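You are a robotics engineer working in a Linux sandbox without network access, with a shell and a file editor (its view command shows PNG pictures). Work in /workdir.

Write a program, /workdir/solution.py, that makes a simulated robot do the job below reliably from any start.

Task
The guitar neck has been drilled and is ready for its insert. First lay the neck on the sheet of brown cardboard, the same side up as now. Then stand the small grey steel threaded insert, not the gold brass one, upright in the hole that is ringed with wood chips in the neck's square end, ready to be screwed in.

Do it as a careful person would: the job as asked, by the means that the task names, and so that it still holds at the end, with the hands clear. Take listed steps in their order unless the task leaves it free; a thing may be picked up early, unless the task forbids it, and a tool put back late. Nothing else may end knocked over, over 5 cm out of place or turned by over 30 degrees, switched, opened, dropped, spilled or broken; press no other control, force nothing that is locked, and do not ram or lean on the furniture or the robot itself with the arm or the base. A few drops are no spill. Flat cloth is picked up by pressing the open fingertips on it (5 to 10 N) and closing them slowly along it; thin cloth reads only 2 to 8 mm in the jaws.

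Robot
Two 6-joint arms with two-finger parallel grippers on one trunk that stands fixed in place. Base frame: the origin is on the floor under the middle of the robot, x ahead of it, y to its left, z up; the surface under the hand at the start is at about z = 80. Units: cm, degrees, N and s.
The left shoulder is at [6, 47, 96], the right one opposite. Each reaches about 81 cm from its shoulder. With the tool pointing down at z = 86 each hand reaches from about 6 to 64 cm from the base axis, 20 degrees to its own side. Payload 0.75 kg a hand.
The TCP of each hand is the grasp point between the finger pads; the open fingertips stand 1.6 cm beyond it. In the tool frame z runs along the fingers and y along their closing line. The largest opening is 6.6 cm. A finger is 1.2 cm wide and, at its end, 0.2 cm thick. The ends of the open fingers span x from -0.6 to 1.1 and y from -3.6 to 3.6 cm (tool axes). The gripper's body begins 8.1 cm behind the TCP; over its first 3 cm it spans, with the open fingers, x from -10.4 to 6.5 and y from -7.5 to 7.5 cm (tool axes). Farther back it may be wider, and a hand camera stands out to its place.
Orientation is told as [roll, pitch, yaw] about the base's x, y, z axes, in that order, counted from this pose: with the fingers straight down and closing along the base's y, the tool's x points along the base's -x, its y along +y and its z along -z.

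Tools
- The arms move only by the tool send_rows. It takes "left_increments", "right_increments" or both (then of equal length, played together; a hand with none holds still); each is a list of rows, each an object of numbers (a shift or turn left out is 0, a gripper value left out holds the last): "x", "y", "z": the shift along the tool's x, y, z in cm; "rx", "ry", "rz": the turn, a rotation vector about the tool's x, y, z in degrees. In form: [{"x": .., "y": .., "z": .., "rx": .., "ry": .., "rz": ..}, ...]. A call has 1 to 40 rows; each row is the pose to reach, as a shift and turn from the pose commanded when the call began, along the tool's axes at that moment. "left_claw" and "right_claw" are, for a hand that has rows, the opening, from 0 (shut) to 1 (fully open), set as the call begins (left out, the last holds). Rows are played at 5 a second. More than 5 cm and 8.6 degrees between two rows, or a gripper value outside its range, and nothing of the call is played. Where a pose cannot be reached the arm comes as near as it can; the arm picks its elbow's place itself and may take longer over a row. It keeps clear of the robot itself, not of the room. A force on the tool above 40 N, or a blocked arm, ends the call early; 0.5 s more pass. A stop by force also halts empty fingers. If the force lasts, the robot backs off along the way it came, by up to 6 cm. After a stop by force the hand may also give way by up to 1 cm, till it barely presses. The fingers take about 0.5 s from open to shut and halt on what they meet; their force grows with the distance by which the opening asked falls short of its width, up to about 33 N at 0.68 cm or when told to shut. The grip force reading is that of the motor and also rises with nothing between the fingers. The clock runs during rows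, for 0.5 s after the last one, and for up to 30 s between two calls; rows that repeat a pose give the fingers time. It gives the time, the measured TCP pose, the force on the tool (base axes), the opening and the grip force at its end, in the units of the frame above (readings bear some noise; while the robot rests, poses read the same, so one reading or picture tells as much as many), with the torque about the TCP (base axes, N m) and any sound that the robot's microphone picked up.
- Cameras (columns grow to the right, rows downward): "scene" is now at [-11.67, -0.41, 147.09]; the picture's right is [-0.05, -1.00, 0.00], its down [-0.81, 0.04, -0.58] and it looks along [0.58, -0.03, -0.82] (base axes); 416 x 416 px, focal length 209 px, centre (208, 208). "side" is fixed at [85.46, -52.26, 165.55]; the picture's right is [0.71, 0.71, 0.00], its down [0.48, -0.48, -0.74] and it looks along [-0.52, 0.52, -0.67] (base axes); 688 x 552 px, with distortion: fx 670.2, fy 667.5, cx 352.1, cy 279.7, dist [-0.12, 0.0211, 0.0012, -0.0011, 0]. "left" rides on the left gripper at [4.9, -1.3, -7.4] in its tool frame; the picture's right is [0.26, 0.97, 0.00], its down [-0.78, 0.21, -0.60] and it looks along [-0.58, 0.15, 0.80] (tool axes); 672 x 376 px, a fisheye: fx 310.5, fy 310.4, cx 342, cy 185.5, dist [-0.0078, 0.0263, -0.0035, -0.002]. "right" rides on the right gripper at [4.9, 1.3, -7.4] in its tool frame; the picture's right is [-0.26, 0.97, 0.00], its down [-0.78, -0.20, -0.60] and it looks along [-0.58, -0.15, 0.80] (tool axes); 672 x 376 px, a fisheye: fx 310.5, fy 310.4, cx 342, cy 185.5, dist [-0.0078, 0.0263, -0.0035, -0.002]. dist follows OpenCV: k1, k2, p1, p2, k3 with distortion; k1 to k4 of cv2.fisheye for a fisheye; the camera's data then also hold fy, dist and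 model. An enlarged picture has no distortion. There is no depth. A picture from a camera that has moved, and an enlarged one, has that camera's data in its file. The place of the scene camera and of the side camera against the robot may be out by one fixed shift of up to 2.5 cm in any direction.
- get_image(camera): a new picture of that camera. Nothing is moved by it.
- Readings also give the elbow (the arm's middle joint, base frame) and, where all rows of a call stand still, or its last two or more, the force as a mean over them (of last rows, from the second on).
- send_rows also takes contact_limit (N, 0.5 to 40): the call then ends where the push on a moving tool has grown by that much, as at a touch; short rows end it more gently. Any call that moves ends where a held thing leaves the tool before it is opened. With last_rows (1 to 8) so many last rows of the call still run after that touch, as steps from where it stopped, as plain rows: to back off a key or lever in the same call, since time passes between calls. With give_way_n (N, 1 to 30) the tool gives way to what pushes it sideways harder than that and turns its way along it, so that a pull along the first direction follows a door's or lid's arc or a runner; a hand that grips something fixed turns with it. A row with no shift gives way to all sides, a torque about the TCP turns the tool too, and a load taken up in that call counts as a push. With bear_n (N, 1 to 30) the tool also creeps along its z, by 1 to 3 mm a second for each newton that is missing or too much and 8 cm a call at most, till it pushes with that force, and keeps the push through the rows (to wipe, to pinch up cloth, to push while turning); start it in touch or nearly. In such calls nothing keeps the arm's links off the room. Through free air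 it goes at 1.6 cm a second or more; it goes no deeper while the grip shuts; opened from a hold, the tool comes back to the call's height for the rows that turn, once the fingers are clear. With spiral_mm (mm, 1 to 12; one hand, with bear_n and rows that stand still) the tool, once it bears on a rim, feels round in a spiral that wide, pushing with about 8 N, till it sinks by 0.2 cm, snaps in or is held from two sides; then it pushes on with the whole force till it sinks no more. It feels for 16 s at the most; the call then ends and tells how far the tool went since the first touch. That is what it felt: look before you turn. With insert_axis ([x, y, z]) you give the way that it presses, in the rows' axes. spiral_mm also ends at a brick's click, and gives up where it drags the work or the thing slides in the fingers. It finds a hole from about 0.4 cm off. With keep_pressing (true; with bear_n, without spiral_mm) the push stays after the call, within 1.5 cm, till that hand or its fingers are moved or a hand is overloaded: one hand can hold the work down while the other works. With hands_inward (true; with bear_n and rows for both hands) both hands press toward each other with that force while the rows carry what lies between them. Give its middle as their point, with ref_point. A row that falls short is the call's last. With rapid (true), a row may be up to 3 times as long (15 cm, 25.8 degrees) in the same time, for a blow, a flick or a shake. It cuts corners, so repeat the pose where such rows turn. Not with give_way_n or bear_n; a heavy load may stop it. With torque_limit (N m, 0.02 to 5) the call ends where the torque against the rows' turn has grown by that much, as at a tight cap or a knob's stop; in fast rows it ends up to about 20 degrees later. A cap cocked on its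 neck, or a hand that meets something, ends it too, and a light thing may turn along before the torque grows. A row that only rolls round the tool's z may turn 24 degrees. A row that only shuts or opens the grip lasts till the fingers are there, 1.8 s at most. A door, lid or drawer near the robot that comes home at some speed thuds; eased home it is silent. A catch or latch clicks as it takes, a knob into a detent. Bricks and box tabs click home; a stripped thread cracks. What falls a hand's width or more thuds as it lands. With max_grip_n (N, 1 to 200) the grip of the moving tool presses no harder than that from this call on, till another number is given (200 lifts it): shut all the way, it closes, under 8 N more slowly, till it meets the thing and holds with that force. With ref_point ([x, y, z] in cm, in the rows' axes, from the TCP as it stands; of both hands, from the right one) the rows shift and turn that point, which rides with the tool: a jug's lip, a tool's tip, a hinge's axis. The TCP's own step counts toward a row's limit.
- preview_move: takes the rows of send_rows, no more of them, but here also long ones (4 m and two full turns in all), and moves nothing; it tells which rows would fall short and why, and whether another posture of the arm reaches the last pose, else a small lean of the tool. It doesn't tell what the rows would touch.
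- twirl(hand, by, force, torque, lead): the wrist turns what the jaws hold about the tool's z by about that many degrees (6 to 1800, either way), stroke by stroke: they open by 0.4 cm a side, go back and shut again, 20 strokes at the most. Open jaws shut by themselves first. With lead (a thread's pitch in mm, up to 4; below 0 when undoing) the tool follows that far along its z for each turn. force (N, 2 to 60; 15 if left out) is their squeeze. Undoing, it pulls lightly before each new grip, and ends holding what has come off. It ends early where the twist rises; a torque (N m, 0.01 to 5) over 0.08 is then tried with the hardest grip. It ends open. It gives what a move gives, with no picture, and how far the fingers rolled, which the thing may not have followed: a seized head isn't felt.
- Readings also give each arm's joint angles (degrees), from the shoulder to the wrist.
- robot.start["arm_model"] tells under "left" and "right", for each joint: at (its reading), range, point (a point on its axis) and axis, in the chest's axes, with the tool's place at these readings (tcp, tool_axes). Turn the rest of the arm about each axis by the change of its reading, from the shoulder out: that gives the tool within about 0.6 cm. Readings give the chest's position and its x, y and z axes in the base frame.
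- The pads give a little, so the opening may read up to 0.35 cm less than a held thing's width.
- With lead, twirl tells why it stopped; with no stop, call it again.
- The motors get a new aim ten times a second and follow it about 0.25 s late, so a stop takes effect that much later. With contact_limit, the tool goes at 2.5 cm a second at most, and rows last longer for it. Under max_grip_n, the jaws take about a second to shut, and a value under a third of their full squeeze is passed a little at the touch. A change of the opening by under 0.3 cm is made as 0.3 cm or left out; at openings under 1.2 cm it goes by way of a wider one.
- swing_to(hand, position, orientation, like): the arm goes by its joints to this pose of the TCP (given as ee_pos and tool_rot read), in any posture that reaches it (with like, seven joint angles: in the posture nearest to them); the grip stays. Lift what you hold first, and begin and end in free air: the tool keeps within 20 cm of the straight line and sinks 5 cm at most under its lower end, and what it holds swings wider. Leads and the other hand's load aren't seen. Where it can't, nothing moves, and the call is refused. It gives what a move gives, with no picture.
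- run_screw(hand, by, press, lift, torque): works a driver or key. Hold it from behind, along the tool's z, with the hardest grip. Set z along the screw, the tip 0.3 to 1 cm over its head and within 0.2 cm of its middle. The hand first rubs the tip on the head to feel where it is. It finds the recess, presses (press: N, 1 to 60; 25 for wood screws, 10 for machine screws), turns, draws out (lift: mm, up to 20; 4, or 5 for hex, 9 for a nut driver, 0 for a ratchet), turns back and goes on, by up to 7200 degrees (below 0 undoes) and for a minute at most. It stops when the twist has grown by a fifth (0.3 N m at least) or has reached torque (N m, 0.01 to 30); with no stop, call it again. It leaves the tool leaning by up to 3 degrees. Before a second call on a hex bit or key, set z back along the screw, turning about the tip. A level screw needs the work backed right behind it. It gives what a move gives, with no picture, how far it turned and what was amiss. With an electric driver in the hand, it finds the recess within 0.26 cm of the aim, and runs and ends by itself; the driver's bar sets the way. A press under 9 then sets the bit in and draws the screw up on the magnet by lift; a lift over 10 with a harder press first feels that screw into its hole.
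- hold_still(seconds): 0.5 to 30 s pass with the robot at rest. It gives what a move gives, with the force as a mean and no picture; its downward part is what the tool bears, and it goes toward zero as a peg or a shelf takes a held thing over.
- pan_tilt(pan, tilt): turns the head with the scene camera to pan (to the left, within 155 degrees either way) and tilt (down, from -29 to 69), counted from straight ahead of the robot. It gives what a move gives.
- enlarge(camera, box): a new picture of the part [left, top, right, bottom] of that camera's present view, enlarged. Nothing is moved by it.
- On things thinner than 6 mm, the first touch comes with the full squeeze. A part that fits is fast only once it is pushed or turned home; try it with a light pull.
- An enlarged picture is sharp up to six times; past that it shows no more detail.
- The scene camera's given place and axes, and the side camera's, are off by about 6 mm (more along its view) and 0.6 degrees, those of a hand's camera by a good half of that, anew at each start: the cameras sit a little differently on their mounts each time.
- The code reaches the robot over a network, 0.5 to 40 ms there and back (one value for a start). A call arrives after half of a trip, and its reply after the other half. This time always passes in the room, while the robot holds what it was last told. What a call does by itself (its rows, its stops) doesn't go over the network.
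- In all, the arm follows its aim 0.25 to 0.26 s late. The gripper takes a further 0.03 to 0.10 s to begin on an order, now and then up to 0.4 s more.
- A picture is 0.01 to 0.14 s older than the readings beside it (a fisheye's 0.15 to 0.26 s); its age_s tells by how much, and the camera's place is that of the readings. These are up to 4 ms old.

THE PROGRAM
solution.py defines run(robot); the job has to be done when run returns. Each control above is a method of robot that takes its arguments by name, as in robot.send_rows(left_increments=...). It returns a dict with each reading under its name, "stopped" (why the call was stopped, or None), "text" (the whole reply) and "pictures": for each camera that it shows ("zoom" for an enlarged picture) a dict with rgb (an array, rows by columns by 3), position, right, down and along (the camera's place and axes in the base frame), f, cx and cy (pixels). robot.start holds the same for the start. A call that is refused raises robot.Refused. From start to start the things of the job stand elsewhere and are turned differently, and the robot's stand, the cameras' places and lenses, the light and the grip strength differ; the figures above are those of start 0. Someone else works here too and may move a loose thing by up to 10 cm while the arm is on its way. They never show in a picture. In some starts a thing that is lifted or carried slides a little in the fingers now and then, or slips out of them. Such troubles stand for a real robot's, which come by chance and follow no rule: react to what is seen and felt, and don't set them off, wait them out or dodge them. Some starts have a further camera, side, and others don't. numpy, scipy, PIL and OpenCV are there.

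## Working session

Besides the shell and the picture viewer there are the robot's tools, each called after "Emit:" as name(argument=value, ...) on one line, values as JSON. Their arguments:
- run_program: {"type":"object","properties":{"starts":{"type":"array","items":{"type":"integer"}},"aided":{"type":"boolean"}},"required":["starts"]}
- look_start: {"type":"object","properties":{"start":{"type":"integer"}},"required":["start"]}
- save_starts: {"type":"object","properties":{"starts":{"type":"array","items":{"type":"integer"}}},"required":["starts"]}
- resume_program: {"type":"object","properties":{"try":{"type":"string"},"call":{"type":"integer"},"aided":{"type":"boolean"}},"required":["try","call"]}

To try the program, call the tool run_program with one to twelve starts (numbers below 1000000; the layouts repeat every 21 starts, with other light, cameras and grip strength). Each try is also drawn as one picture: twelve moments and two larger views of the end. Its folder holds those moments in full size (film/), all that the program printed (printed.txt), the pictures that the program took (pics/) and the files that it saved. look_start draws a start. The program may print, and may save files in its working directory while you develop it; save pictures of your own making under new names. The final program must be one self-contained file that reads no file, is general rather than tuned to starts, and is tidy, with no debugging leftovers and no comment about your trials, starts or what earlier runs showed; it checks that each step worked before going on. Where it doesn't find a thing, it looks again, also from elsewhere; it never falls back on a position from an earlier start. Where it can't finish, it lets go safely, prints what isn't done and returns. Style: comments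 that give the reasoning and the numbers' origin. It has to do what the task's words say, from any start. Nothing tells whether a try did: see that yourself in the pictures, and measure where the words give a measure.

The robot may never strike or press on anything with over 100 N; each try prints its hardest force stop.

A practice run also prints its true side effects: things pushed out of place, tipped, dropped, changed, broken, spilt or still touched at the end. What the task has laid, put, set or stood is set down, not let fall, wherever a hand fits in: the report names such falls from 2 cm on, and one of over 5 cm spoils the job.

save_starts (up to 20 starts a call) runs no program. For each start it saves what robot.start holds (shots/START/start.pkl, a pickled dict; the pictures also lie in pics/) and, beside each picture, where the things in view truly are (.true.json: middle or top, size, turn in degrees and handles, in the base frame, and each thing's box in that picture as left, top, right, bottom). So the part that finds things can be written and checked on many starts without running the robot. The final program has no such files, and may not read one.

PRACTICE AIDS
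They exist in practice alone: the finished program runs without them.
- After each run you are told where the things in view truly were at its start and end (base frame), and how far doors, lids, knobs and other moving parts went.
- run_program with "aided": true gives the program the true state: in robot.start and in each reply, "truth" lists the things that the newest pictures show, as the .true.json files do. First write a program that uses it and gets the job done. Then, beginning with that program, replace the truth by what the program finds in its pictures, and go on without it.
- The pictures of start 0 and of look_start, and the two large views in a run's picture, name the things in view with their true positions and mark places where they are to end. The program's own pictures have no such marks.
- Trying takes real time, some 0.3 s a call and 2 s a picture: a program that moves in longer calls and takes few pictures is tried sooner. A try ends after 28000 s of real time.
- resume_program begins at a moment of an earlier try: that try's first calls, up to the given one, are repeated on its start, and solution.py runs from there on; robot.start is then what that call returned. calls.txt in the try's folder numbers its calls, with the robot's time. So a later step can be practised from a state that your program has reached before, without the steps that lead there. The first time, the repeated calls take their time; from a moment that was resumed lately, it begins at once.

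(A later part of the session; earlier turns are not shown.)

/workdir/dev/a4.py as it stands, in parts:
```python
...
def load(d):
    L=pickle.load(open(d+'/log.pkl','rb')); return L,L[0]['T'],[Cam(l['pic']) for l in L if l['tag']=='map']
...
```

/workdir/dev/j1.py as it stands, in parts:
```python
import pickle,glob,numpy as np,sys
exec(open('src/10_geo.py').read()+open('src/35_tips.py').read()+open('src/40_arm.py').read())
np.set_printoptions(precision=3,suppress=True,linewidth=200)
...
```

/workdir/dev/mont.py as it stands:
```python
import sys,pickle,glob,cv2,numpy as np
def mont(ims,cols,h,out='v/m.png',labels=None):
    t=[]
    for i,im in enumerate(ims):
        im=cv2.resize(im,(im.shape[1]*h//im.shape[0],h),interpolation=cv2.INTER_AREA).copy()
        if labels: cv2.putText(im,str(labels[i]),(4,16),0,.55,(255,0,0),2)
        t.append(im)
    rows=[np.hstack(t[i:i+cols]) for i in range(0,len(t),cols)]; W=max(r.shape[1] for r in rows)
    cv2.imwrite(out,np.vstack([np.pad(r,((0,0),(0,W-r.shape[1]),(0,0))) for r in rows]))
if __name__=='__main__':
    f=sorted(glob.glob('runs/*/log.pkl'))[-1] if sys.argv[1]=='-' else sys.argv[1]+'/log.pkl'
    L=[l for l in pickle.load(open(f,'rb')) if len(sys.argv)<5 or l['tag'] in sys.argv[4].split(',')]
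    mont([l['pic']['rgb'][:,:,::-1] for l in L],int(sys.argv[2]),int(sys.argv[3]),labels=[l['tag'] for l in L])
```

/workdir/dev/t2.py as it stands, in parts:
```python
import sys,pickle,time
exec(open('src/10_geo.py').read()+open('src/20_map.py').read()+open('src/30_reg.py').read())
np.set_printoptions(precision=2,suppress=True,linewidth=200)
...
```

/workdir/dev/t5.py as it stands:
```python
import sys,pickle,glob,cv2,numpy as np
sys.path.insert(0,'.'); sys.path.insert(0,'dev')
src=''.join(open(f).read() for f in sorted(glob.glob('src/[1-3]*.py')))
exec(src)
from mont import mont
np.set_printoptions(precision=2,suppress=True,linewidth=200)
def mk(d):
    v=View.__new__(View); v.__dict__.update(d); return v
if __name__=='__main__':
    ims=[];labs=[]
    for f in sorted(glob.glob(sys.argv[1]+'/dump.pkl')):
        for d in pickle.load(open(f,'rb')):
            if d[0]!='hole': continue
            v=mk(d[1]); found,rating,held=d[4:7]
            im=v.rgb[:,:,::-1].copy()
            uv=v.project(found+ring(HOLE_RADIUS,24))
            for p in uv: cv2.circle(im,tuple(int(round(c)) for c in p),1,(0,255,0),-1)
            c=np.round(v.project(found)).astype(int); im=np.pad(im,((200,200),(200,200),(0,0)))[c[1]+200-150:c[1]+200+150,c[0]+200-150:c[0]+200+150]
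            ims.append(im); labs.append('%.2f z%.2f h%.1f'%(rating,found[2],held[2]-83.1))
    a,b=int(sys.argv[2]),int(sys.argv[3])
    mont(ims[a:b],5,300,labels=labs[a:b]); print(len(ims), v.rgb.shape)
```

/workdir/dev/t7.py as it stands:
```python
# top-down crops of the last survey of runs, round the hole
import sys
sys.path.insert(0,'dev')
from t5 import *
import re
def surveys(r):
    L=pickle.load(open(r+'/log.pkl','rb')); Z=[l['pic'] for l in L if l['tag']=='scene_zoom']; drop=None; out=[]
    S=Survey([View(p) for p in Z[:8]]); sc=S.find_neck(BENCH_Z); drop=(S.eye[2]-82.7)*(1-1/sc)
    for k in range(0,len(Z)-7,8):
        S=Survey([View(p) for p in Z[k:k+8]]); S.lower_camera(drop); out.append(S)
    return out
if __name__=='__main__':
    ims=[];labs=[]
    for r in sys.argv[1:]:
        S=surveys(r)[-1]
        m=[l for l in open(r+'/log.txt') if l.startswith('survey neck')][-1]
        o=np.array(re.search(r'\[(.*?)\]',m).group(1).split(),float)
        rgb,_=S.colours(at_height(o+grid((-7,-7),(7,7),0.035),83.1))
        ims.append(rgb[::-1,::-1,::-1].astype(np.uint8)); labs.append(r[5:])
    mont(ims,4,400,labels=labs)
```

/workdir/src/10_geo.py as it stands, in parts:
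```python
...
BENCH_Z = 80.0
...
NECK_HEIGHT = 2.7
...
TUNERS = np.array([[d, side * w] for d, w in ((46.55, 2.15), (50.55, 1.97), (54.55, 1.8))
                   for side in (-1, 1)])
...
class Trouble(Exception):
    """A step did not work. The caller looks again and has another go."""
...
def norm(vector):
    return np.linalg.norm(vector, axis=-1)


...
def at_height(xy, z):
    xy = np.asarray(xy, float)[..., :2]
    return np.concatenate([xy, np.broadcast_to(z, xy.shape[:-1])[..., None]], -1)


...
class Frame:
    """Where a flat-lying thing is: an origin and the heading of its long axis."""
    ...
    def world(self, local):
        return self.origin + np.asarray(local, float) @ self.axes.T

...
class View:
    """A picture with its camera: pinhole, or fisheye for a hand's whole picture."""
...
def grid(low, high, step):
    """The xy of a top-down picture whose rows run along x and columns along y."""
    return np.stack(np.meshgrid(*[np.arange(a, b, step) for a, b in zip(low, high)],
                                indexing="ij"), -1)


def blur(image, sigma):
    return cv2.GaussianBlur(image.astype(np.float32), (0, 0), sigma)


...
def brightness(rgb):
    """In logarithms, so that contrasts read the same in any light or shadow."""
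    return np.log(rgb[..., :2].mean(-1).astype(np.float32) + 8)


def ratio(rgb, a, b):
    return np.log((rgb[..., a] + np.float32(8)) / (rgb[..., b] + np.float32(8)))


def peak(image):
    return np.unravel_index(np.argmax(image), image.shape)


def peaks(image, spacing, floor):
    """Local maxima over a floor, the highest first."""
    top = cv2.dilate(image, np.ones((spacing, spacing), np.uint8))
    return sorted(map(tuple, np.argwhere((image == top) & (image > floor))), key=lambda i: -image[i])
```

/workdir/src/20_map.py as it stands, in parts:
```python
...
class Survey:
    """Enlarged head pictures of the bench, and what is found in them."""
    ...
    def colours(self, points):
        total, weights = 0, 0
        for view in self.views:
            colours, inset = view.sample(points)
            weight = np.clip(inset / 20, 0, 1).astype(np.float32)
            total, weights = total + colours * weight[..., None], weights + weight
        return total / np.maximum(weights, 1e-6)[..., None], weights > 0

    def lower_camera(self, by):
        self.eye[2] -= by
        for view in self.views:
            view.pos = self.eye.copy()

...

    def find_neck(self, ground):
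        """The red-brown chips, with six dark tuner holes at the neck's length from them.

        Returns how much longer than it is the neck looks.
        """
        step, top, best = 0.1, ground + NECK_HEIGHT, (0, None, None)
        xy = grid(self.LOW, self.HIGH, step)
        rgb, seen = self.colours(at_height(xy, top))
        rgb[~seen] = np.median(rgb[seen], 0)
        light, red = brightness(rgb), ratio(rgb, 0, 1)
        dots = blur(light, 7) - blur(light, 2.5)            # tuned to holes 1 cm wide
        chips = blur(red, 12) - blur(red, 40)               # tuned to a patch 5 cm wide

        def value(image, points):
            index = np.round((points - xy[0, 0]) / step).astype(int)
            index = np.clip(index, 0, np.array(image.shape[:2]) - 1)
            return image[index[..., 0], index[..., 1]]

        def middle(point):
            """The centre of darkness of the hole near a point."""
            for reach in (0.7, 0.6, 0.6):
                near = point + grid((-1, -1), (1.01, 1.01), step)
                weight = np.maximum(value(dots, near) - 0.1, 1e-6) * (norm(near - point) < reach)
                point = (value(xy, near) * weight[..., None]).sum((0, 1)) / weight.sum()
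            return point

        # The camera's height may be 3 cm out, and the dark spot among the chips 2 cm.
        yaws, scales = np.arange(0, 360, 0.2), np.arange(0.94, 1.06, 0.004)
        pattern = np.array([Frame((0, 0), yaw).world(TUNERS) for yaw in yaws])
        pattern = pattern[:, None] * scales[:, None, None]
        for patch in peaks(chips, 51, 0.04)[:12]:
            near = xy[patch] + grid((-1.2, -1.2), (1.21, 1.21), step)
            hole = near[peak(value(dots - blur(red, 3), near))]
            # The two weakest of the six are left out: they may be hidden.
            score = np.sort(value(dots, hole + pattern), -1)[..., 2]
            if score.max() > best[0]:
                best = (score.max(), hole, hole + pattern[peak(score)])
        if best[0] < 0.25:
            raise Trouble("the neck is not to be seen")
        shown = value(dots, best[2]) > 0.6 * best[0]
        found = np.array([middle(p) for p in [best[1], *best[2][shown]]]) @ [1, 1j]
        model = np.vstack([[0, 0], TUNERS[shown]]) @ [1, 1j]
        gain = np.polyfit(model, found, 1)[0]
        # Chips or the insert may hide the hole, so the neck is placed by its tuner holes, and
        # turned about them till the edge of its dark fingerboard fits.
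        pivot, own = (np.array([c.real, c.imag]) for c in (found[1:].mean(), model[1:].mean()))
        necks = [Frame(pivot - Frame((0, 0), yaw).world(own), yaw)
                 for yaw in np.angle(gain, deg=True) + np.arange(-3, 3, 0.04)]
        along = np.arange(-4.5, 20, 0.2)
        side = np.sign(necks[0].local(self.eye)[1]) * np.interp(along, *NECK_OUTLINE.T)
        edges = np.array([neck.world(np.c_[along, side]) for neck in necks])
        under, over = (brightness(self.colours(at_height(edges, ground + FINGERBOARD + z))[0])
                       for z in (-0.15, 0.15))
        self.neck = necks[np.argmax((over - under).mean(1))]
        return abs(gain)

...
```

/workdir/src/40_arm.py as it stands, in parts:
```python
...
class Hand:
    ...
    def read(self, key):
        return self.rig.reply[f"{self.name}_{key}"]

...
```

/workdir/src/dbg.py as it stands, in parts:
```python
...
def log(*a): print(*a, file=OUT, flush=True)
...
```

View /workdir/runs/032_start104/film.png

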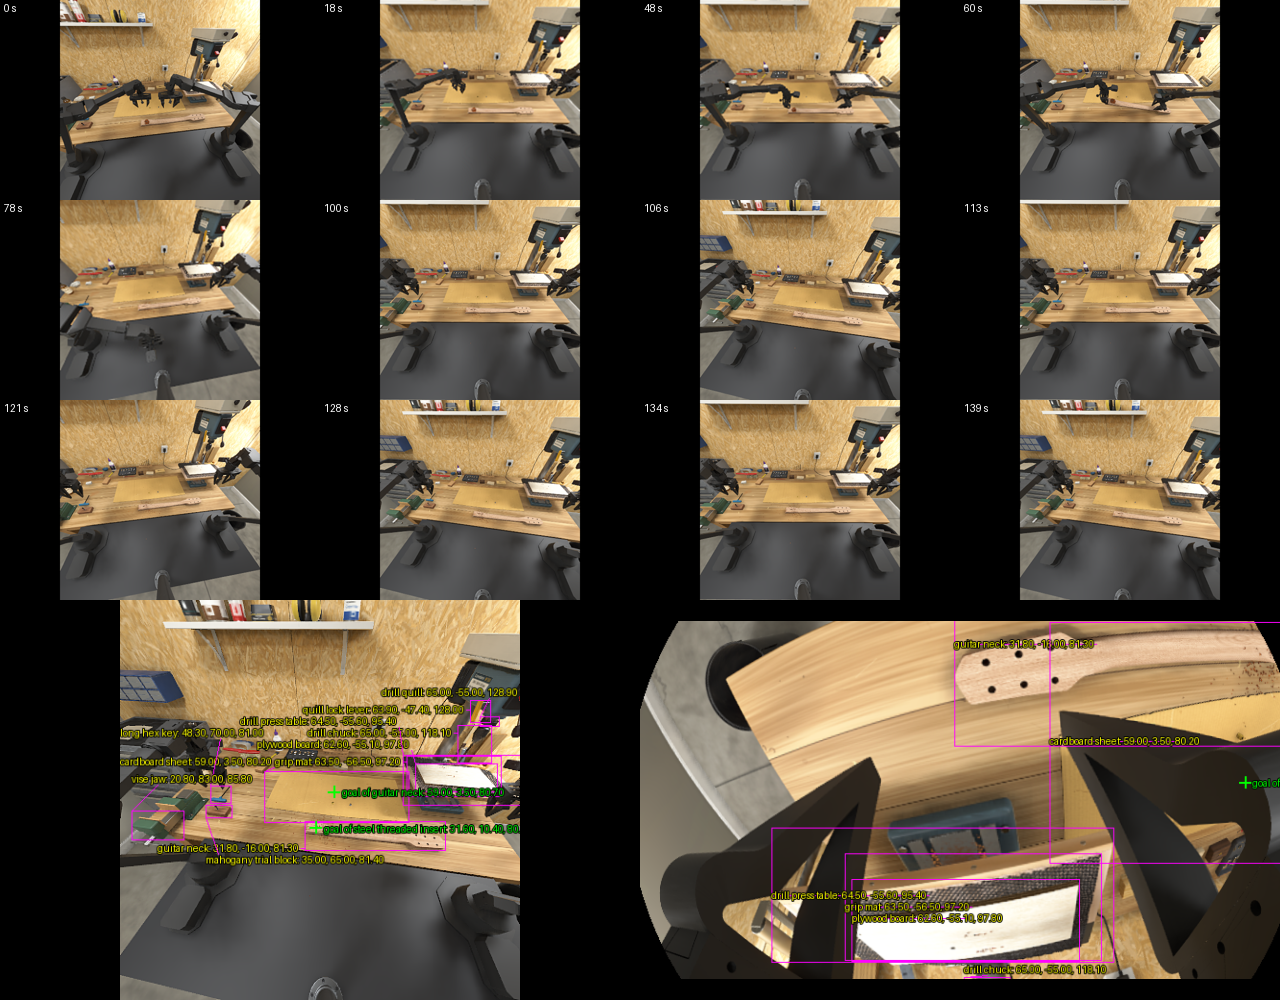

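```bash
cd /workdir; grep -m1 STOP runs/032_start104/log.txt | cut -c180-; grep -n -i -B1 -A1 'force on' runs/032_start104/calls.txt | cut -c1-250 | head; grep -E 'plan|TRUTH survey' runs/032_start111/log.txt | cut -c1-250; ls runs/032_start111/film runs/032_start104/pics | head -60 | tr '\n' ' '; echo; python3 - <<'EOF'
import glob,re
for f in sorted(glob.glob('runs/0[23][0-9]_*/log.txt'))[-34:]:
    L=open(f).readlines()
    for i,l in enumerate(L):
        if l.startswith('chips') and not L[i+1].startswith('chips'):
            a=[x for x in L[i+1:i+3]]
            plan=[x for x in L[:i] if x.startswith('plan')][-1]
            print(f[5:-8],re.findall(r'int64\((\d+)',plan),[(x.split()[0],re.search(r'miss \[(.*?)\]',x).group(1).split()[2],re.search(r'F (\[.*?\])',x).group(1)) for x in a if 'miss' in x])
            break
EOF
```

```text
ay([31.16,  9.29, 80.47]), 5.51), ('right', array([ 30.93, -32.28,  80.67]), 4.72)]
TRUTH survey [('guitar', [31.3, -27.1, 81.3], -84.0, 0), ('steel', [51.5, -3.5, 81.0], 94.0, 0), ('neck', [28.7, -0.9, 80.9], -84.0, None)]
plan 3.9713688646277405 [59.43 28.44] -94.00000000000003 [np.int64(12), np.int64(38)]
TRUTH survey [('guitar', [44.9, -11.0, 81.7], -89.0, 0), ('steel', [51.7, -3.5, 81.0], 95.0, 0), ('neck', [44.6, 15.4, 81.3], -89.0, None)]
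plan 4.815910054440041 [59.61 28.66] -94.00000000000003 [np.int64(18), np.int64(38)]
TRUTH survey [('guitar', [45.5, -9.5, 81.7], -90.0, 0), ('steel', [51.1, -3.4, 81.0], 94.0, 0), ('neck', [45.4, 16.8, 81.3], -90.0, None)]
plan 3.5122986718907825 [58.39 27.53] -93.00000000000003 [np.int64(10), np.int64(36)]
TRUTH survey [('guitar', [57.0, 3.4, 81.7], -92.0, 0), ('steel', [50.6, -3.4, 81.0], 94.0, 0), ('neck', [58.1, 29.7, 81.3], -92.0, None)]
TRUTH survey [('guitar', [57.0, 3.4, 81.7], -92.0, 0), ('steel', [58.0, 29.7, 83.7], 117.0, 0), ('neck', [58.1, 29.7, 81.3], -92.0, None)]
runs/032_start104/pics: 000_left.json 000_left.png 000_right.json 000_right.png 000_scene.json 000_scene.png 000_side.json 000_side.png 006_scene.json 006_scene.png 007_zoom.json 007_zoom.png 008_zoom.json 008_zoom.png 009_zoom.json 009_zoom.png 010_zoom.json 010_zoom.png 011_zoom.json 011_zoom.png 012_zoom.json 012_zoom.png 013_zoom.json 013_zoom.png 014_zoom.json 014_zoom.png 015_scene.json 015_scene.png 020_left.json 020_left.png 025_right.json 025_right.png 030_left.json 030_left.png 033_right.json 033_right.png 036_left.json 036_left.png 040_scene.json 040_scene.png 045_scene.json 045_scene.png 051_scene.json 051_scene.png 052_zoom.json 052_zoom.png 053_zoom.json 053_zoom.png 054_zoom.json 054_zoom.png 055_zoom.json 055_zoom.png 056_zoom.json 056_zoom.png 057_zoom.json 057_zoom.png 058_zoom.json 058_zoom.png 059_zoom.json 
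028_start0 ['10', '20'] [('left', '0.05', '[1.8, -1.7, 7.2]'), ('right', '0.01', '[2.9, -0.7, 7.0]')]
028_start1 ['24', '38'] [('left', '-0.03', '[-0.8, 0.8, 7.2]'), ('right', '-0.11', '[1.4, 0.1, 7.5]')]
028_start10 ['10', '10'] [('left', '0.', '[1.3, -4.3, 6.1]'), ('right', '0.02', '[3.3, 1.6, 7.5]')]
028_start13 ['10', '30'] [('left', '-0.07', '[-0.1, 0.0, 4.4]'), ('right', '0.', '[0.6, -0.9, 9.4]')]
028_start14 ['10', '10'] [('left', '0.02', '[2.3, -2.0, 6.8]'), ('right', '-0.02', '[1.5, 1.1, 7.3]')]
028_start2 ['18', '10'] [('right', '-0.06', '[1.1, 3.8, 4.7]'), ('left', '-0.03', '[3.3, 1.9, 6.3]')]
028_start5 ['24', '38'] [('right', '0.15', '[2.7, 4.6, 6.1]'), ('left', '-0.', '[2.2, 2.3, 9.7]')]
028_start7 ['10', '14'] [('left', '-0.06', '[2.3, -2.3, 7.2]'), ('right', '-0.01', '[3.2, -0.2, 8.0]')]
028_start8 ['10', '10'] [('left', '0.08', '[3.7, -1.7, 8.0]'), ('right', '0.03', '[2.1, 3.9, 6.4]')]
028_start9 ['10', '10'] [('left', '-0.07', '[1.7, -2.8, 6.4]'), ('right', '-0.14', '[1.3, 0.7, 7.7]')]
029_start2 ['18', '10'] [('right', '-0.14', '[-0.7, -3.2, 4.8]'), ('left', '-0.04', '[2.7, 2.0, 5.9]')]
030_start15 ['10', '10'] [('left', '-0.06', '[1.5, -2.0, 5.6]'), ('right', '-0.05', '[2.4, 3.9, 8.7]')]
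030_start16 ['10', '32'] [('left', '-0.18', '[0.3, -1.5, 5.4]'), ('right', '-0.01', '[3.0, -2.2, 6.3]')]
030_start17 ['10', '14'] [('right', '-0.1', '[1.2, 1.0, 6.4]'), ('left', '0.04', '[1.6, 0.4, 8.1]')]
030_start18 ['10', '10'] [('right', '0.04', '[1.6, 4.4, 5.4]'), ('left', '0.01', '[3.6, 0.0, 6.4]')]
030_start19 ['10', '32'] [('left', '-0.02', '[1.0, -4.2, 6.0]'), ('right', '-0.09', '[2.1, -0.7, 6.9]')]
030_start20 ['10', '34'] [('left', '0.04', '[1.5, -1.9, 6.4]'), ('right', '0.18', '[-0.4, -4.8, 17.0]')]
030_start23 ['18', '10'] [('right', '-0.03', '[-0.1, 2.6, 5.3]'), ('left', '0.06', '[1.6, 1.9, 8.2]')]
030_start33 ['10', '20'] [('left', '-0.01', '[2.9, -4.1, 5.7]'), ('right', '0.', '[3.4, 0.8, 7.4]')]
030_start44 ['18', '10'] [('right', '-0.06', '[1.5, 3.3, 6.1]'), ('left', '0.02', '[2.3, 1.9, 8.2]')]
030_start45 ['10', '18'] [('left', '-0.05', '[2.1, -3.1, 6.1]'), ('right', '-0.03', '[4.2, 0.9, 7.9]')]
031_start44 ['18', '10'] [('right', '-0.07', '[1.5, 1.5, 5.9]'), ('left', '-0.', '[2.4, 2.0, 5.9]')]
032_start100 ['10', '28'] [('left', '-0.09', '[1.4, -1.3, 6.4]'), ('right', '-0.05', '[1.8, 1.5, 8.1]')]
032_start101 ['10', '10'] [('right', '0.02', '[1.4, 2.1, 4.7]'), ('left', '-0.02', '[1.2, 1.4, 7.5]')]
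032_start102 ['10', '10'] [('right', '0.08', '[1.6, 4.0, 6.4]'), ('left', '-0.02', '[3.2, -1.3, 5.1]')]
032_start103 ['10', '38'] [('left', '0.', '[0.9, -3.7, 5.8]'), ('right', '0.05', '[-2.2, -4.6, 17.1]')]
032_start104 ['10', '30'] [('left', '-0.12', '[2.6, -0.7, 6.0]'), ('right', '0.1', '[1.1, -3.1, 14.9]')]
032_start105 ['10', '18'] [('left', '-0.04', '[1.8, -0.1, 7.1]'), ('right', '-0.04', '[2.2, 1.0, 7.3]')]
032_start106 ['24', '38'] [('left', '-0.09', '[3.6, -1.5, 6.4]'), ('right', '-0.06', '[2.1, -2.4, 6.8]')]
032_start107 ['18', '10'] [('right', '-0.06', '[1.8, 1.8, 5.4]'), ('left', '0.04', '[2.3, 1.6, 8.6]')]
032_start108 ['10', '18'] [('left', '-0.14', '[1.6, -3.1, 6.0]'), ('right', '0.02', '[4.4, 0.7, 8.0]')]
032_start109 ['10', '10'] [('left', '-0.02', '[1.1, -1.0, 6.6]'), ('right', '0.03', '[2.0, 2.2, 5.9]')]
032_start110 ['18', '38'] [('right', '0.04', '[2.2, 5.5, 5.4]'), ('left', '-0.08', '[3.0, 2.0, 6.3]')]
032_start111 ['12', '38'] [('left', '-0.09', '[1.7, -4.2, 6.1]'), ('right', '-0.02', '[2.0, -2.9, 7.8]')]
```

```bash
cd /workdir; cat dev/t4.py; du -sh runs; df -h . | tail -1; grep -E 'TROUBLE|STOP|TRUTH (survey|trouble)' runs/032_start105/log.txt | cut -c1-260;  grep -E 'TROUBLE|survey neck' runs/032_start107/log.txt | cut -c1-160
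```

```text
# offline: all surveys of some runs against the truth
import sys
sys.path.insert(0,'dev')
from t7 import *
def truths(r):
    T=[eval(l[l.index('['):]) for l in open(r+'/log.txt') if l.startswith(('TRUTH survey','TRUTH end'))]
    return T
for r in sorted(glob.glob(sys.argv[1])):
    TT=truths(r)
    for k,S in enumerate(surveys(r)):
        S.find_neck(BENCH_Z); S.find_sheet(); sc=S.find_neck(surface_z(S.sheet,S.neck.world([NECK_MIDDLE,0]))); S.find_inserts()
        out=''
        if k<len(TT):
            T=TT[k]; g=[t for t in T if t[0]=='guitar'][0]; st=[t for t in T if t[0]=='steel']
            h=[t for t in T if t[0]=='neck' and t[3] is None]
            out='mid %s'%(S.neck.world([26.35,0])-g[1][:2])
            if h: out+=' hole %s'%(S.neck.origin-h[0][1][:2])
            if st and S.steel is not None: out+=' steel %s'%(S.steel+[0,0,.65]-st[0][1])
        print(r[9:],k,out,'| steel',S.steel,'brass',S.brass)
4.1G	runs
/dev/vda        252G  5.6G   76G   7% /
TRUTH survey [('guitar', [26.2, -9.5, 81.3], -92.0, 0), ('steel', [49.0, -8.6, 81.0], 88.0, 0), ('neck', [27.3, 16.8, 80.9], -92.0, None)]
STOP stopped in row 8 (left hand): the held thing left the tool; the commanded pose is now the measured one [('left', array([26.87, 21.01, 83.98]), 0.0), ('right', array([ 25.21, -20.37,  83.73]), 4.32)]
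TROUBLE a move was cut short: stopped in row 8 (left hand): the held thing left the tool; the commanded pose is now the measured one
TRUTH trouble [('guitar', [25.9, -9.6, 81.3], -93.0, 0), ('steel', [49.0, -8.6, 81.0], 88.0, 0), ('neck', [27.1, 16.7, 80.9], -93.0, None), ('brass', [49.2, 1.4, 81.0], 88.0, 0)]
TRUTH survey [('guitar', [25.9, -9.6, 81.3], -93.0, 0), ('steel', [49.0, -8.6, 81.0], 88.0, 0), ('neck', [27.1, 16.7, 80.9], -93.0, None)]
TRUTH survey [('guitar', [54.4, -3.9, 81.7], -92.0, 0), ('steel', [49.0, -8.6, 81.0], 88.0, 0), ('neck', [55.1, 22.4, 81.3], -92.0, None)]
TRUTH survey [('guitar', [54.4, -3.9, 81.7], -92.0, 0), ('steel', [43.4, -2.3, 81.0], 136.0, 0), ('neck', [55.1, 22.5, 81.3], -92.0, None)]
TRUTH survey [('guitar', [54.4, -3.9, 81.7], -92.0, 0), ('steel', [55.1, 22.4, 83.7], 163.0, 0), ('neck', [55.1, 22.4, 81.3], -92.0, None)]
TROUBLE the neck is not to be seen
survey neck [21.37 14.43] 89.60556795682615 sheet [52.88  6.47] 92.0 steel [44.21 -2.82 80.4 ] [43.88  7.15 80.4 ] 1.0213842059912819
survey neck [ 48.98 -14.87] 86.19125247680574 sheet [52.87  6.67] 92.0 steel [44.25 -2.81 80.4 ] [43.91  7.15 80.4 ] 1.000081919441128
survey neck [ 48.98 -14.86] 86.17053779102628 sheet [52.87  6.67] 92.0 steel [ 48.86 -14.61  83.1 ] [43.92  7.16 80.4 ] 0.9808029105336514
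```

```bash
cd /workdir; cat dev/t7.py | head -30; python3 - <<'EOF'
p='src/20_map.py'; s=open(p).read()
a=s.index('    def find_neck(self, ground):'); b=s.index('        shown = value(dots, best[2])')
s=s[:a]+'''    def find_neck(self, ground):
        """A pale bar from the hole to six dark tuner holes. Returns how much too long it looks."""
        step, top, best = 0.1, ground + NECK_HEIGHT, (0, None, None)
        xy = grid(self.LOW, self.HIGH, step)
        rgb, seen = self.colours(at_height(xy, top))
        rgb[~seen] = np.median(rgb[seen], 0)
        light, red, yellow = brightness(rgb), ratio(rgb, 0, 1), blur(ratio(rgb, 1, 2), 4)
        dots = blur(light, 7) - blur(light, 2.5)            # tuned to holes 1 cm wide
        chips = blur(red, 12) - blur(red, 40)               # tuned to a patch 5 cm wide
        hollow = dots - blur(red, 3)                        # dark, but not red like shaded chips

        def value(image, points):
            index = np.round((points - xy[0, 0]) / step).astype(int)
            index = np.clip(index, 0, np.array(image.shape[:2]) - 1)
            return image[index[..., 0], index[..., 1]]

        def middle(point):
            """The centre of darkness of the hole near a point."""
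            for reach in (0.7, 0.6, 0.6):
                near = point + grid((-1, -1), (1.01, 1.01), step)
                weight = np.maximum(value(dots, near) - 0.1, 1e-6) * (norm(near - point) < reach)
                point = (value(xy, near) * weight[..., None]).sum((0, 1)) / weight.sum()
            return point

        def paleness(neck):
            """How much less yellow the shaft is than the wood or card on its paler side."""
            lines = value(yellow, neck.world(grid((6, -6), (40, 6.1), (2, 6))))
            return np.median(lines[:, ::2].min(1) - lines[:, 1])

        # The hole is the dark spot among the chips, or, if they have fallen off, any on pale wood.
        nearby = grid((-1.2, -1.2), (1.21, 1.21), step)
        holes = [xy[patch] + nearby[peak(value(hollow, xy[patch] + nearby))]
                 for patch in peaks(chips, 51, 0.04)[:12]]
        holes += [xy[spot] for spot in peaks(dots * (blur(red, 15) > 0.05), 15, 0.2)[:N_DOTS]]
        # The camera's height may be 3 cm out, and the dark spot among the chips 2 cm.
        yaws, scales = np.arange(0, 360, 0.2), np.arange(0.94, 1.06, 0.004)
        pattern = np.array([Frame((0, 0), yaw).world(TUNERS) for yaw in yaws])
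        pattern = pattern[:, None] * scales[:, None, None]
        self.cands = []
        for n, hole in enumerate(holes):
            # The two weakest of the six are left out: they may be hidden.
            score = np.sort(value(dots, hole + pattern), -1)[..., 2]
            at = peak(score)
            self.cands.append((score[at], paleness(Frame(hole, yaws[at[0]])), n, *hole, yaws[at[0]], value(dots, hole)))
            if score[at] > best[0] and paleness(Frame(hole, yaws[at[0]])) > 0.05:
                best = (score[at], hole, hole + pattern[at])
        if best[0] < 0.15:
            raise Trouble("the neck is not to be seen")
'''+s[b:]
s+='N_DOTS=80\n'
open(p,'w').write(s)
p='src/10_geo.py'; s=open(p).read()
s=s.replace('''    return np.stack(np.meshgrid(*[np.arange(a, b, step) for a, b in zip(low, high)],
                                indexing="ij"), -1)''','''    lines = [np.arange(*limits) for limits in zip(low, high, np.broadcast_to(step, 2))]
    return np.stack(np.meshgrid(*lines, indexing="ij"), -1)''')
open(p,'w').write(s)
EOF
cat > dev/t13.py <<'EOF'
import sys
sys.path.insert(0,'dev')
from t7 import *
for r in sorted(sum([glob.glob(g) for g in sys.argv[1].split(',')],[])):
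    for k,S in enumerate(surveys(r)):
        if k>=int(sys.argv[2]): break
        try: S.find_neck(BENCH_Z); ok=''
        except Trouble: ok='FAIL'
        C=np.array(S.cands); C=C[np.argsort(-C[:,0])]
        good=C[C[:,1]>0.05]; b=good[0] if len(good) else C[0]
        same=(norm(C[:,3:5]-b[3:5])<4)&(abs((C[:,5]-b[5]+180)%360-180)<5)
        o=C[~same]; og=o[o[:,1]>0.05]
        print(r[9:],k,ok,len(C),b,'| other',o[0,:2],og[0,:2] if len(og) else '')
EOF
time python3 dev/t13.py 'runs/032_start10[1457],runs/029*' 5
```

```text
# top-down crops of the last survey of runs, round the hole
import sys
sys.path.insert(0,'dev')
from t5 import *
import re
def surveys(r):
    L=pickle.load(open(r+'/log.pkl','rb')); Z=[l['pic'] for l in L if l['tag']=='scene_zoom']; drop=None; out=[]
    S=Survey([View(p) for p in Z[:8]]); sc=S.find_neck(BENCH_Z); drop=(S.eye[2]-82.7)*(1-1/sc)
    for k in range(0,len(Z)-7,8):
        S=Survey([View(p) for p in Z[k:k+8]]); S.lower_camera(drop); out.append(S)
    return out
if __name__=='__main__':
    ims=[];labs=[]
    for r in sys.argv[1:]:
        S=surveys(r)[-1]
        m=[l for l in open(r+'/log.txt') if l.startswith('survey neck')][-1]
        o=np.array(re.search(r'\[(.*?)\]',m).group(1).split(),float)
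        rgb,_=S.colours(at_height(o+grid((-7,-7),(7,7),0.035),83.1))
        ims.append(rgb[::-1,::-1,::-1].astype(np.uint8)); labs.append(r[5:])
    mont(ims,4,400,labels=labs)
start2 0  92 [  0.41   0.09  66.    90.8  -36.5  352.4    0.52] | other [ 0.44 -0.08] [0.36 0.05]
start2 1  92 [  0.54   0.07  24.    58.2  -51.4    8.4    0.71] | other [0.93 0.02] [0.42 0.05]
start2 2  92 [ 0.54  0.19  1.   27.    9.8  88.6   0.83] | other [0.3  0.18] [0.3  0.18]
start2 3  92 [  0.42   0.1   11.    47.4  -53.5   10.8    0.08] | other [ 0.45 -0.04] [0.39 0.07]
start2 4  92 [  0.44   0.08  11.    47.4  -52.6    9.8    0.08] | other [ 0.45 -0.03] [0.41 0.28]
start101 0  92 [ 1.11  0.16  1.   31.3  -5.1  95.6   0.61] | other [0.27 0.14] [0.27 0.14]
start101 1  92 [  0.93   0.29   1.    48.7  -20.6   83.8    0.27] | other [0.3 0.3] [0.3 0.3]
start101 2  92 [  0.97   0.29   1.    48.7  -20.6   83.8    0.27] | other [ 0.27 -0.02] [0.24 0.28]
start101 3  92 [  0.97   0.29   1.    48.2  -19.9   83.     0.17] | other [0.36 0.3 ] [0.36 0.3 ]
start104 0  92 [  1.01   0.17  29.    31.1    6.3  269.6    0.7 ] | other [0.51 0.17] [0.51 0.17]
start104 1  92 [  0.28   0.22  14.    29.7  -42.9   79.8    0.85] | other [ 0.43 -0.02] [0.26 0.21]
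start104 2  92 [  1.01   0.16  18.    31.2    8.7  270.     0.95] | other [0.25 0.16] [0.25 0.16]
start104 3  92 [  0.95   0.17  18.    31.3    8.6  269.8    0.94] | other [ 0.25 -0.02] [0.24 0.25]
start104 4  92 [  0.97   0.16  18.    31.2    8.7  270.     0.93] | other [0.38 0.18] [0.38 0.18]
start105 0  92 [  0.96   0.19   1.    26.8   18.1  267.6    0.79] | other [ 0.48 -0.39] [0.27 0.16]
start105 1  92 [  0.93   0.18   1.    26.5   18.   267.4    0.81] | other [ 0.48 -0.37] [0.23 0.25]
start105 2  92 [  0.75   0.28   1.    55.    23.8  268.     0.19] | other [0.47 0.3 ] [0.47 0.3 ]
start105 3  92 [  0.73   0.28   1.    55.    23.8  268.     0.21] | other [0.47 0.29] [0.47 0.29]
start105 4  92 [  0.75   0.28   1.    55.1   23.4  268.     0.14] | other [ 0.52 -0.03] [0.46 0.3 ]
start107 0  92 [  0.27   0.07  43.    26.4   65.6  264.6    0.67] | other [ 0.39 -0.05] [0.26 0.08]
start107 1  92 [  0.29   0.07  13.    26.1   69.5  265.2    1.08] | other [ 0.46 -0.22] [0.27 0.08]
start107 2  92 [  0.41   0.27   1.    53.8  -15.8   86.4    0.33] | other [0.27 0.  ] [0.24 0.38]
start107 3  92 [  0.95   0.28   1.    53.5  -15.3   85.8    0.16] | other [ 0.28 -0.  ] [0.24 0.38]
real	1m1.826s
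user	1m0.824s
sys	0m2.468s
```

```bash
cd /workdir; cat > dev/t14.py <<'EOF'
import sys
sys.path.insert(0,'dev')
from t5 import *
ims=[]
for r,k in (('runs/032_start107',0),('runs/032_start107',1),('runs/029_start2',0),('runs/031_start44',0)):
    Z=[l['pic'] for l in pickle.load(open(r+'/log.pkl','rb')) if l['tag']=='scene_zoom']
    S=Survey([View(p) for p in Z[8*k:8*k+8]])
    rgb,_=S.colours(at_height(grid((10,0),(42,82),0.1),82.7)); ims.append(rgb[::-1,::-1,::-1].astype(np.uint8)); print(S.eye)
cv2.imwrite('v/m.png',np.vstack([np.hstack(ims[:2]),np.hstack(ims[2:])]))
EOF
python3 dev/t14.py
```

```text
[-11.01  -0.   147.86]
[-10.72   1.4  148.37]
[-11.03  -0.   147.83]
[-11.01   0.   147.86]
```

View /workdir/v/m.png

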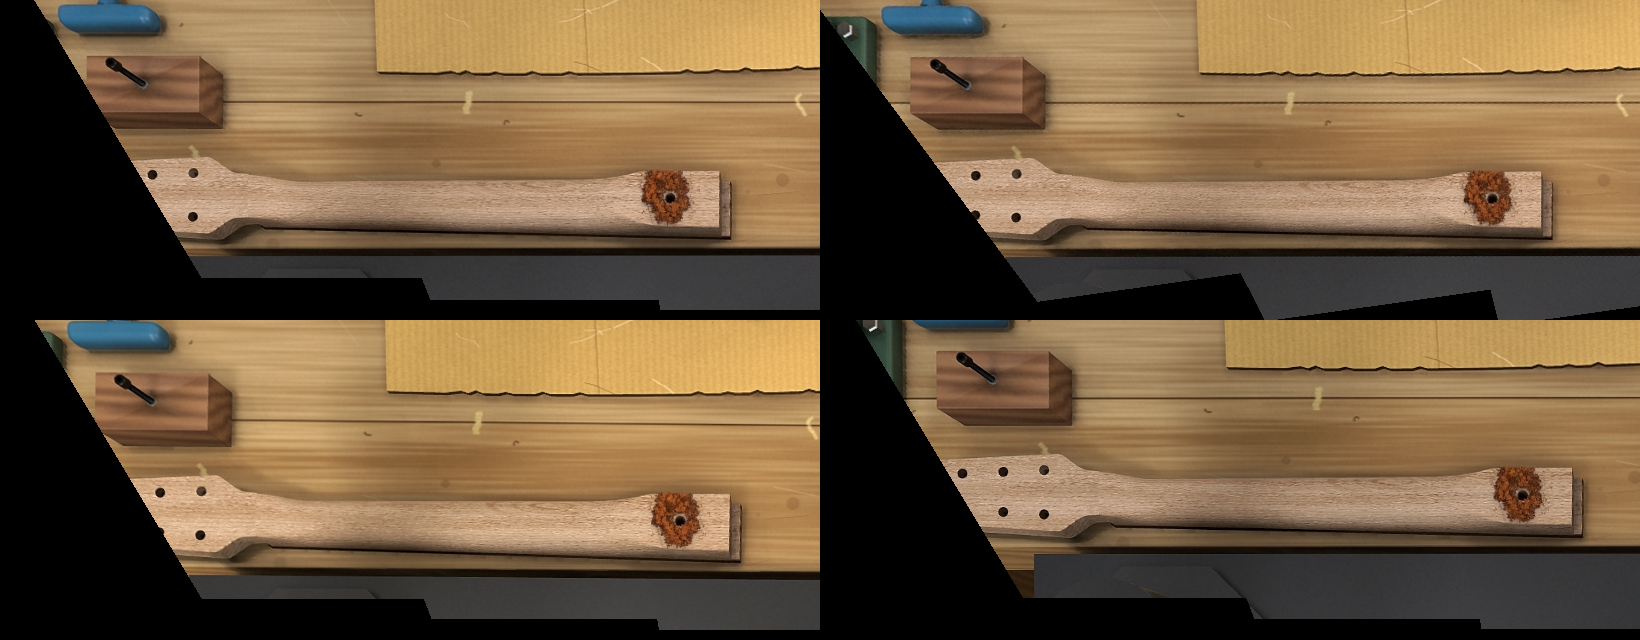

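```bash
cd /workdir; python3 - <<'EOF'
p='src/20_map.py'; s=open(p).read()
s=s.replace('''        self.cands = []
''','''        self.cands = []
        tuners = dots * (chips < 0.04)
''').replace("score = np.sort(value(dots, hole + pattern), -1)[..., 2]","score = np.sort(value(tuners, hole + pattern), -1)[..., 2]")
s=s.replace("paleness(Frame(hole, yaws[at[0]])) > 0.05","paleness(Frame(hole, yaws[at[0]])) > 0.08").replace("best[0] < 0.15","best[0] < 0.5")
open(p,'w').write(s)
p='dev/t7.py'; s=open(p).read()
s=s.replace('''    L=pickle.load(open(r+'/log.pkl','rb')); Z=[l['pic'] for l in L if l['tag']=='scene_zoom']; drop=None; out=[]
    S=Survey([View(p) for p in Z[:8]]); sc=S.find_neck(BENCH_Z); drop=(S.eye[2]-82.7)*(1-1/sc)
    for k in range(0,len(Z)-7,8):
        S=Survey([View(p) for p in Z[k:k+8]]); S.lower_camera(drop); out.append(S)
''','''    L=pickle.load(open(r+'/log.pkl','rb')); G=[]; out=[]
    for l in L:
        if l['tag']=='scene': G.append([])
        if l['tag']=='scene_zoom': G[-1].append(l['pic'])
    m=[l for l in open(r+'/log.txt') if l.startswith('survey neck')][0]; sc=float(m.split()[-1])
    for Z in G:
        S=Survey([View(p) for p in Z]); S.lower_camera((S.eye[2]-82.7)*(1-1/sc)); out.append(S)
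''')
open(p,'w').write(s)
p='dev/t13.py'; s=open(p).read()
s=s.replace("0.05","0.08").replace("print(r[9:],k,ok,len(C),b,'| other',o[0,:2],og[0,:2] if len(og) else '')","print(r[9:],k,ok,b[:3],b[-1].round(2),'|',o[0,:2],og[0,:2] if len(og) else '',flush=True)")
open(p,'w').write(s)
EOF
(python3 dev/t13.py 'runs/032*' 4 > /tmp/a.txt &  python3 dev/t13.py 'runs/029*,runs/030*,runs/028_start[125]' 3 > /tmp/b.txt; wait); cat /tmp/a.txt /tmp/b.txt > /tmp/c.txt; wc -l /tmp/c.txt; python3 - <<'EOF'
import re
R=[]
for l in open('/tmp/c.txt'):
    n=[float(x) for x in re.findall(r'-?\d+\.\d*',l)]
    R.append((n,l.strip()))
print('lowest true'); [print(l) for n,l in sorted(R,key=lambda r:r[0][0])[:9]]
print('least pale'); [print(l) for n,l in sorted([r for r in R if r[0][0]>.5],key=lambda r:r[0][1])[:3]]
print('highest false'); [print(l) for n,l in sorted([r for r in R if len(r[0])>6],key=lambda r:-r[0][6])[:4]]
print('late index'); [print(l) for n,l in sorted([r for r in R if r[0][0]>.5],key=lambda r:-r[0][2])[:4]]
EOF
```

```text
87 /tmp/c.txt
lowest true
start23 0 FAIL [ 0.21  0.19 37.  ] 0.6 | [ 0.73 -0.14] [0.2 0.2]
start107 1 FAIL [ 0.22  0.09 89.  ] 0.48 | [ 0.65 -0.13] [0.22 0.1 ]
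start107 0 FAIL [ 0.24  0.33 61.  ] 0.56 | [0.24 0.32] [0.24 0.32]
start2 2 FAIL [ 0.24  0.21 76.  ] 0.51 | [ 0.7  -0.11] [0.24 0.21]
start2 1 FAIL [ 0.25  0.21 57.  ] 0.57 | [ 0.63 -0.11] [0.24 0.24]
start2 0 FAIL [ 0.26  0.2  46.  ] 0.59 | [ 0.49 -0.1 ] [0.25 0.24]
start2 0 FAIL [ 0.26  0.2  58.  ] 0.53 | [ 0.41 -0.1 ] [0.26 0.22]
start104 1 FAIL [ 0.28  0.22 14.  ] 0.85 | [ 0.43 -0.02] [0.24 0.14]
start2 1 FAIL [ 0.32  0.16 68.  ] 0.49 | [ 0.95 -0.14] [0.27 0.1 ]
least pale
start111 1  [0.9  0.11 1.  ] 0.36 | [0.62 0.15] [0.62 0.15]
start111 2  [0.91 0.11 1.  ] 0.57 | [0.38 0.15] [0.38 0.15]
start103 0  [ 1.15  0.15 18.  ] 0.91 | [ 0.57 -0.15] [0.56 0.12]
highest false
start1 0  [0.99 0.19 0.  ] 0.63 | [0.76 0.19] [0.76 0.19]
start106 0  [1.03 0.19 0.  ] 0.53 | [0.73 0.18] [0.73 0.18]
start16 0  [1.   0.18 1.  ] 0.7 | [0.66 0.18] [0.66 0.18]
start111 1  [0.9  0.11 1.  ] 0.36 | [0.62 0.15] [0.62 0.15]
late index
start5 1  [ 0.91  0.15 90.  ] 0.31 | [0.59 0.28] [0.59 0.28]
start15 2  [ 1.02  0.28 76.  ] 0.57 | [ 0.49 -0.11] [0.44 0.09]
start109 1  [ 0.73  0.28 75.  ] 0.43 | [ 0.45 -0.06] [0.43 0.29]
start104 0  [ 1.01  0.17 29.  ] 0.7 | [0.51 0.17] [0.51 0.17]
```

```bash
cd /workdir; sed -n 34,42p runs/032_start104/calls.txt | cut -c1-200; cp solution.py /tmp/sol_keep.py; cat > solution.py <<'EOF'
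import cv2, numpy as np
def run(robot):
    r = robot.hold_still(seconds=0.5); print(r['right_ee_pos'], r['right_tool_rot'], r['right_wrist_force'], r['right_moment'])
    p = robot.get_image(camera='right')['pictures']['right']; cv2.imwrite('a.png', p['rgb'][:, :, ::-1])
    for claw in (0.9, 0.8, 0.72, 0.66, 0.0):
        r = robot.send_rows(right_increments=[{}] * 5, right_claw=claw)
        print(claw, r['stopped'], r['right_opening'], r['right_ee_pos'], r['right_tool_rot'], r['right_wrist_force'])
    p = robot.get_image(camera='right')['pictures']['right']; cv2.imwrite('b.png', p['rgb'][:, :, ::-1])
EOF
```

```text
34 54.9 s get_image
35 57.6 s send_rows
36 58.7 s swing_to
37 60.3 s send_rows
38 60.3 s get_image
39 62.2 s send_rows
40 64.1 s swing_to
41 65.2 s pan_tilt
42 66.2 s hold_still
```

```bash
cd /workdir; sed -n 26,35p runs/032_start104/calls.txt | cut -c1-200
```

```text
26 44.8 s get_image
27 47.5 s hold_still
28 47.5 s get_image
29 50.8 s send_rows
30 51.8 s hold_still
31 51.8 s get_image
32 54.1 s send_rows
33 54.9 s send_rows
34 54.9 s get_image
35 57.6 s send_rows
```

Emit:
resume_program(try="runs/032_start104", call=32)

```text
start 104: the program ran to its end; ended at 63 s after 8 calls; force stops 0; side effects: neck is still touched; picture: runs/033_start104/film.png
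truly, at the start (base frame, cm): guitar neck middle [31.5, -18.4, 81.3], turned -90.0 degrees; cardboard sheet middle [59.0, 3.5, 80.2], turned 91.0 degrees; steel threaded insert middle [50.2, -5.7, 81.0], turned 91.0 degrees; neck heel hole top [31.5, 8.0, 80.9], turned -90.0 degrees; brass threaded insert middle [50.0, 4.3, 81.0], turned 91.0 degrees; right bench drawer middle [42.2, -13.0, 67.8], slid to 0.0 (shut 0.0, open 34.0)
truly, at the end (base frame, cm): guitar neck middle [31.7, -18.4, 81.3], turned -89.0 degrees; cardboard sheet middle [59.0, 3.5, 80.2], turned 91.0 degrees; steel threaded insert middle [50.2, -5.7, 81.0], turned 91.0 degrees; neck heel hole top [31.5, 8.0, 80.9], turned -89.0 degrees; brass threaded insert middle [50.0, 4.3, 81.0], turned 91.0 degrees; plywood board middle [62.6, -55.1, 97.8], turned -90.0 degrees; grip mat middle [63.5, -56.5, 97.2], its own corners [[50.2, -36.0, 97.2], [50.2, -76.1, 97.2], [71.0, -77.3, 97.2], [80.0, -36.0, 97.2]], 100% lying open; drill press table middle [64.5, -55.6, 95.4], slid to 0.0 (shut 0.0, open 4.0)
truly, parts that move: right bench drawer slides from 0 (shut) to 340 (open) mm: 0 at the start, 0 to 0 on the way, 0 at the end; vise jaw slides from 0 (shut) to 90 (open) mm: 80 at the start, 80 to 80 on the way, 80 at the end; left bench drawer slides from 0 (shut) to 340 (open) mm: 0 at the start, 0 to 0 on the way, 0 at the end; drill press switch turns from -25 (shut) to 25 (open) degrees: -25 at the start, -25 to -25 on the way, -25 at the end; drill chuck turns from 0 (shut) to 360 (open) degrees: 0 at the start, 0 to 0 on the way, 0 at the end; drill press table slides from 0 (shut) to 40 (open) mm: 0 at the start, 0 to 0 on the way, 0 at the end; quill lock lever turns from 0 (shut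) to 70 (open) degrees: 70 at the start, 70 to 70 on the way, 70 at the end; drill quill slides from 0 (shut) to 60 (open) mm: 0 at the start, 0 to 0 on the way, 0 at the end
[31.31, -31.26, 81.71] [2.9, -27.4, 90.1] [1.6, -4.0, 15.7] [-0.08, 0.58, 0.24]
0.9 None 6.1 [31.23, -31.26, 81.71] [3.0, -27.6, 90.1] [-0.2, -6.0, 19.8]
0.8 None 5.47 [31.21, -31.23, 81.71] [3.0, -27.8, 89.9] [-4.0, -3.5, 18.1]
0.72 None 4.99 [31.24, -31.22, 81.71] [3.0, -27.7, 89.7] [-2.3, -5.9, 16.4]
0.66 None 4.52 [31.27, -31.22, 81.71] [3.0, -27.6, 89.7] [-4.7, -4.0, 14.1]
0.0 None 4.36 [31.28, -31.22, 81.71] [2.9, -27.6, 89.9] [-2.3, -5.0, 14.8]
```

```bash
cd /workdir; cp /tmp/sol_keep.py solution.py; python3 -c "
import cv2,numpy as np
a=cv2.imread('runs/033_start104/a.png');b=cv2.imread('runs/033_start104/b.png');cv2.imwrite('v/m.png',np.hstack([a,b]))"
```

```text
(no output)
```

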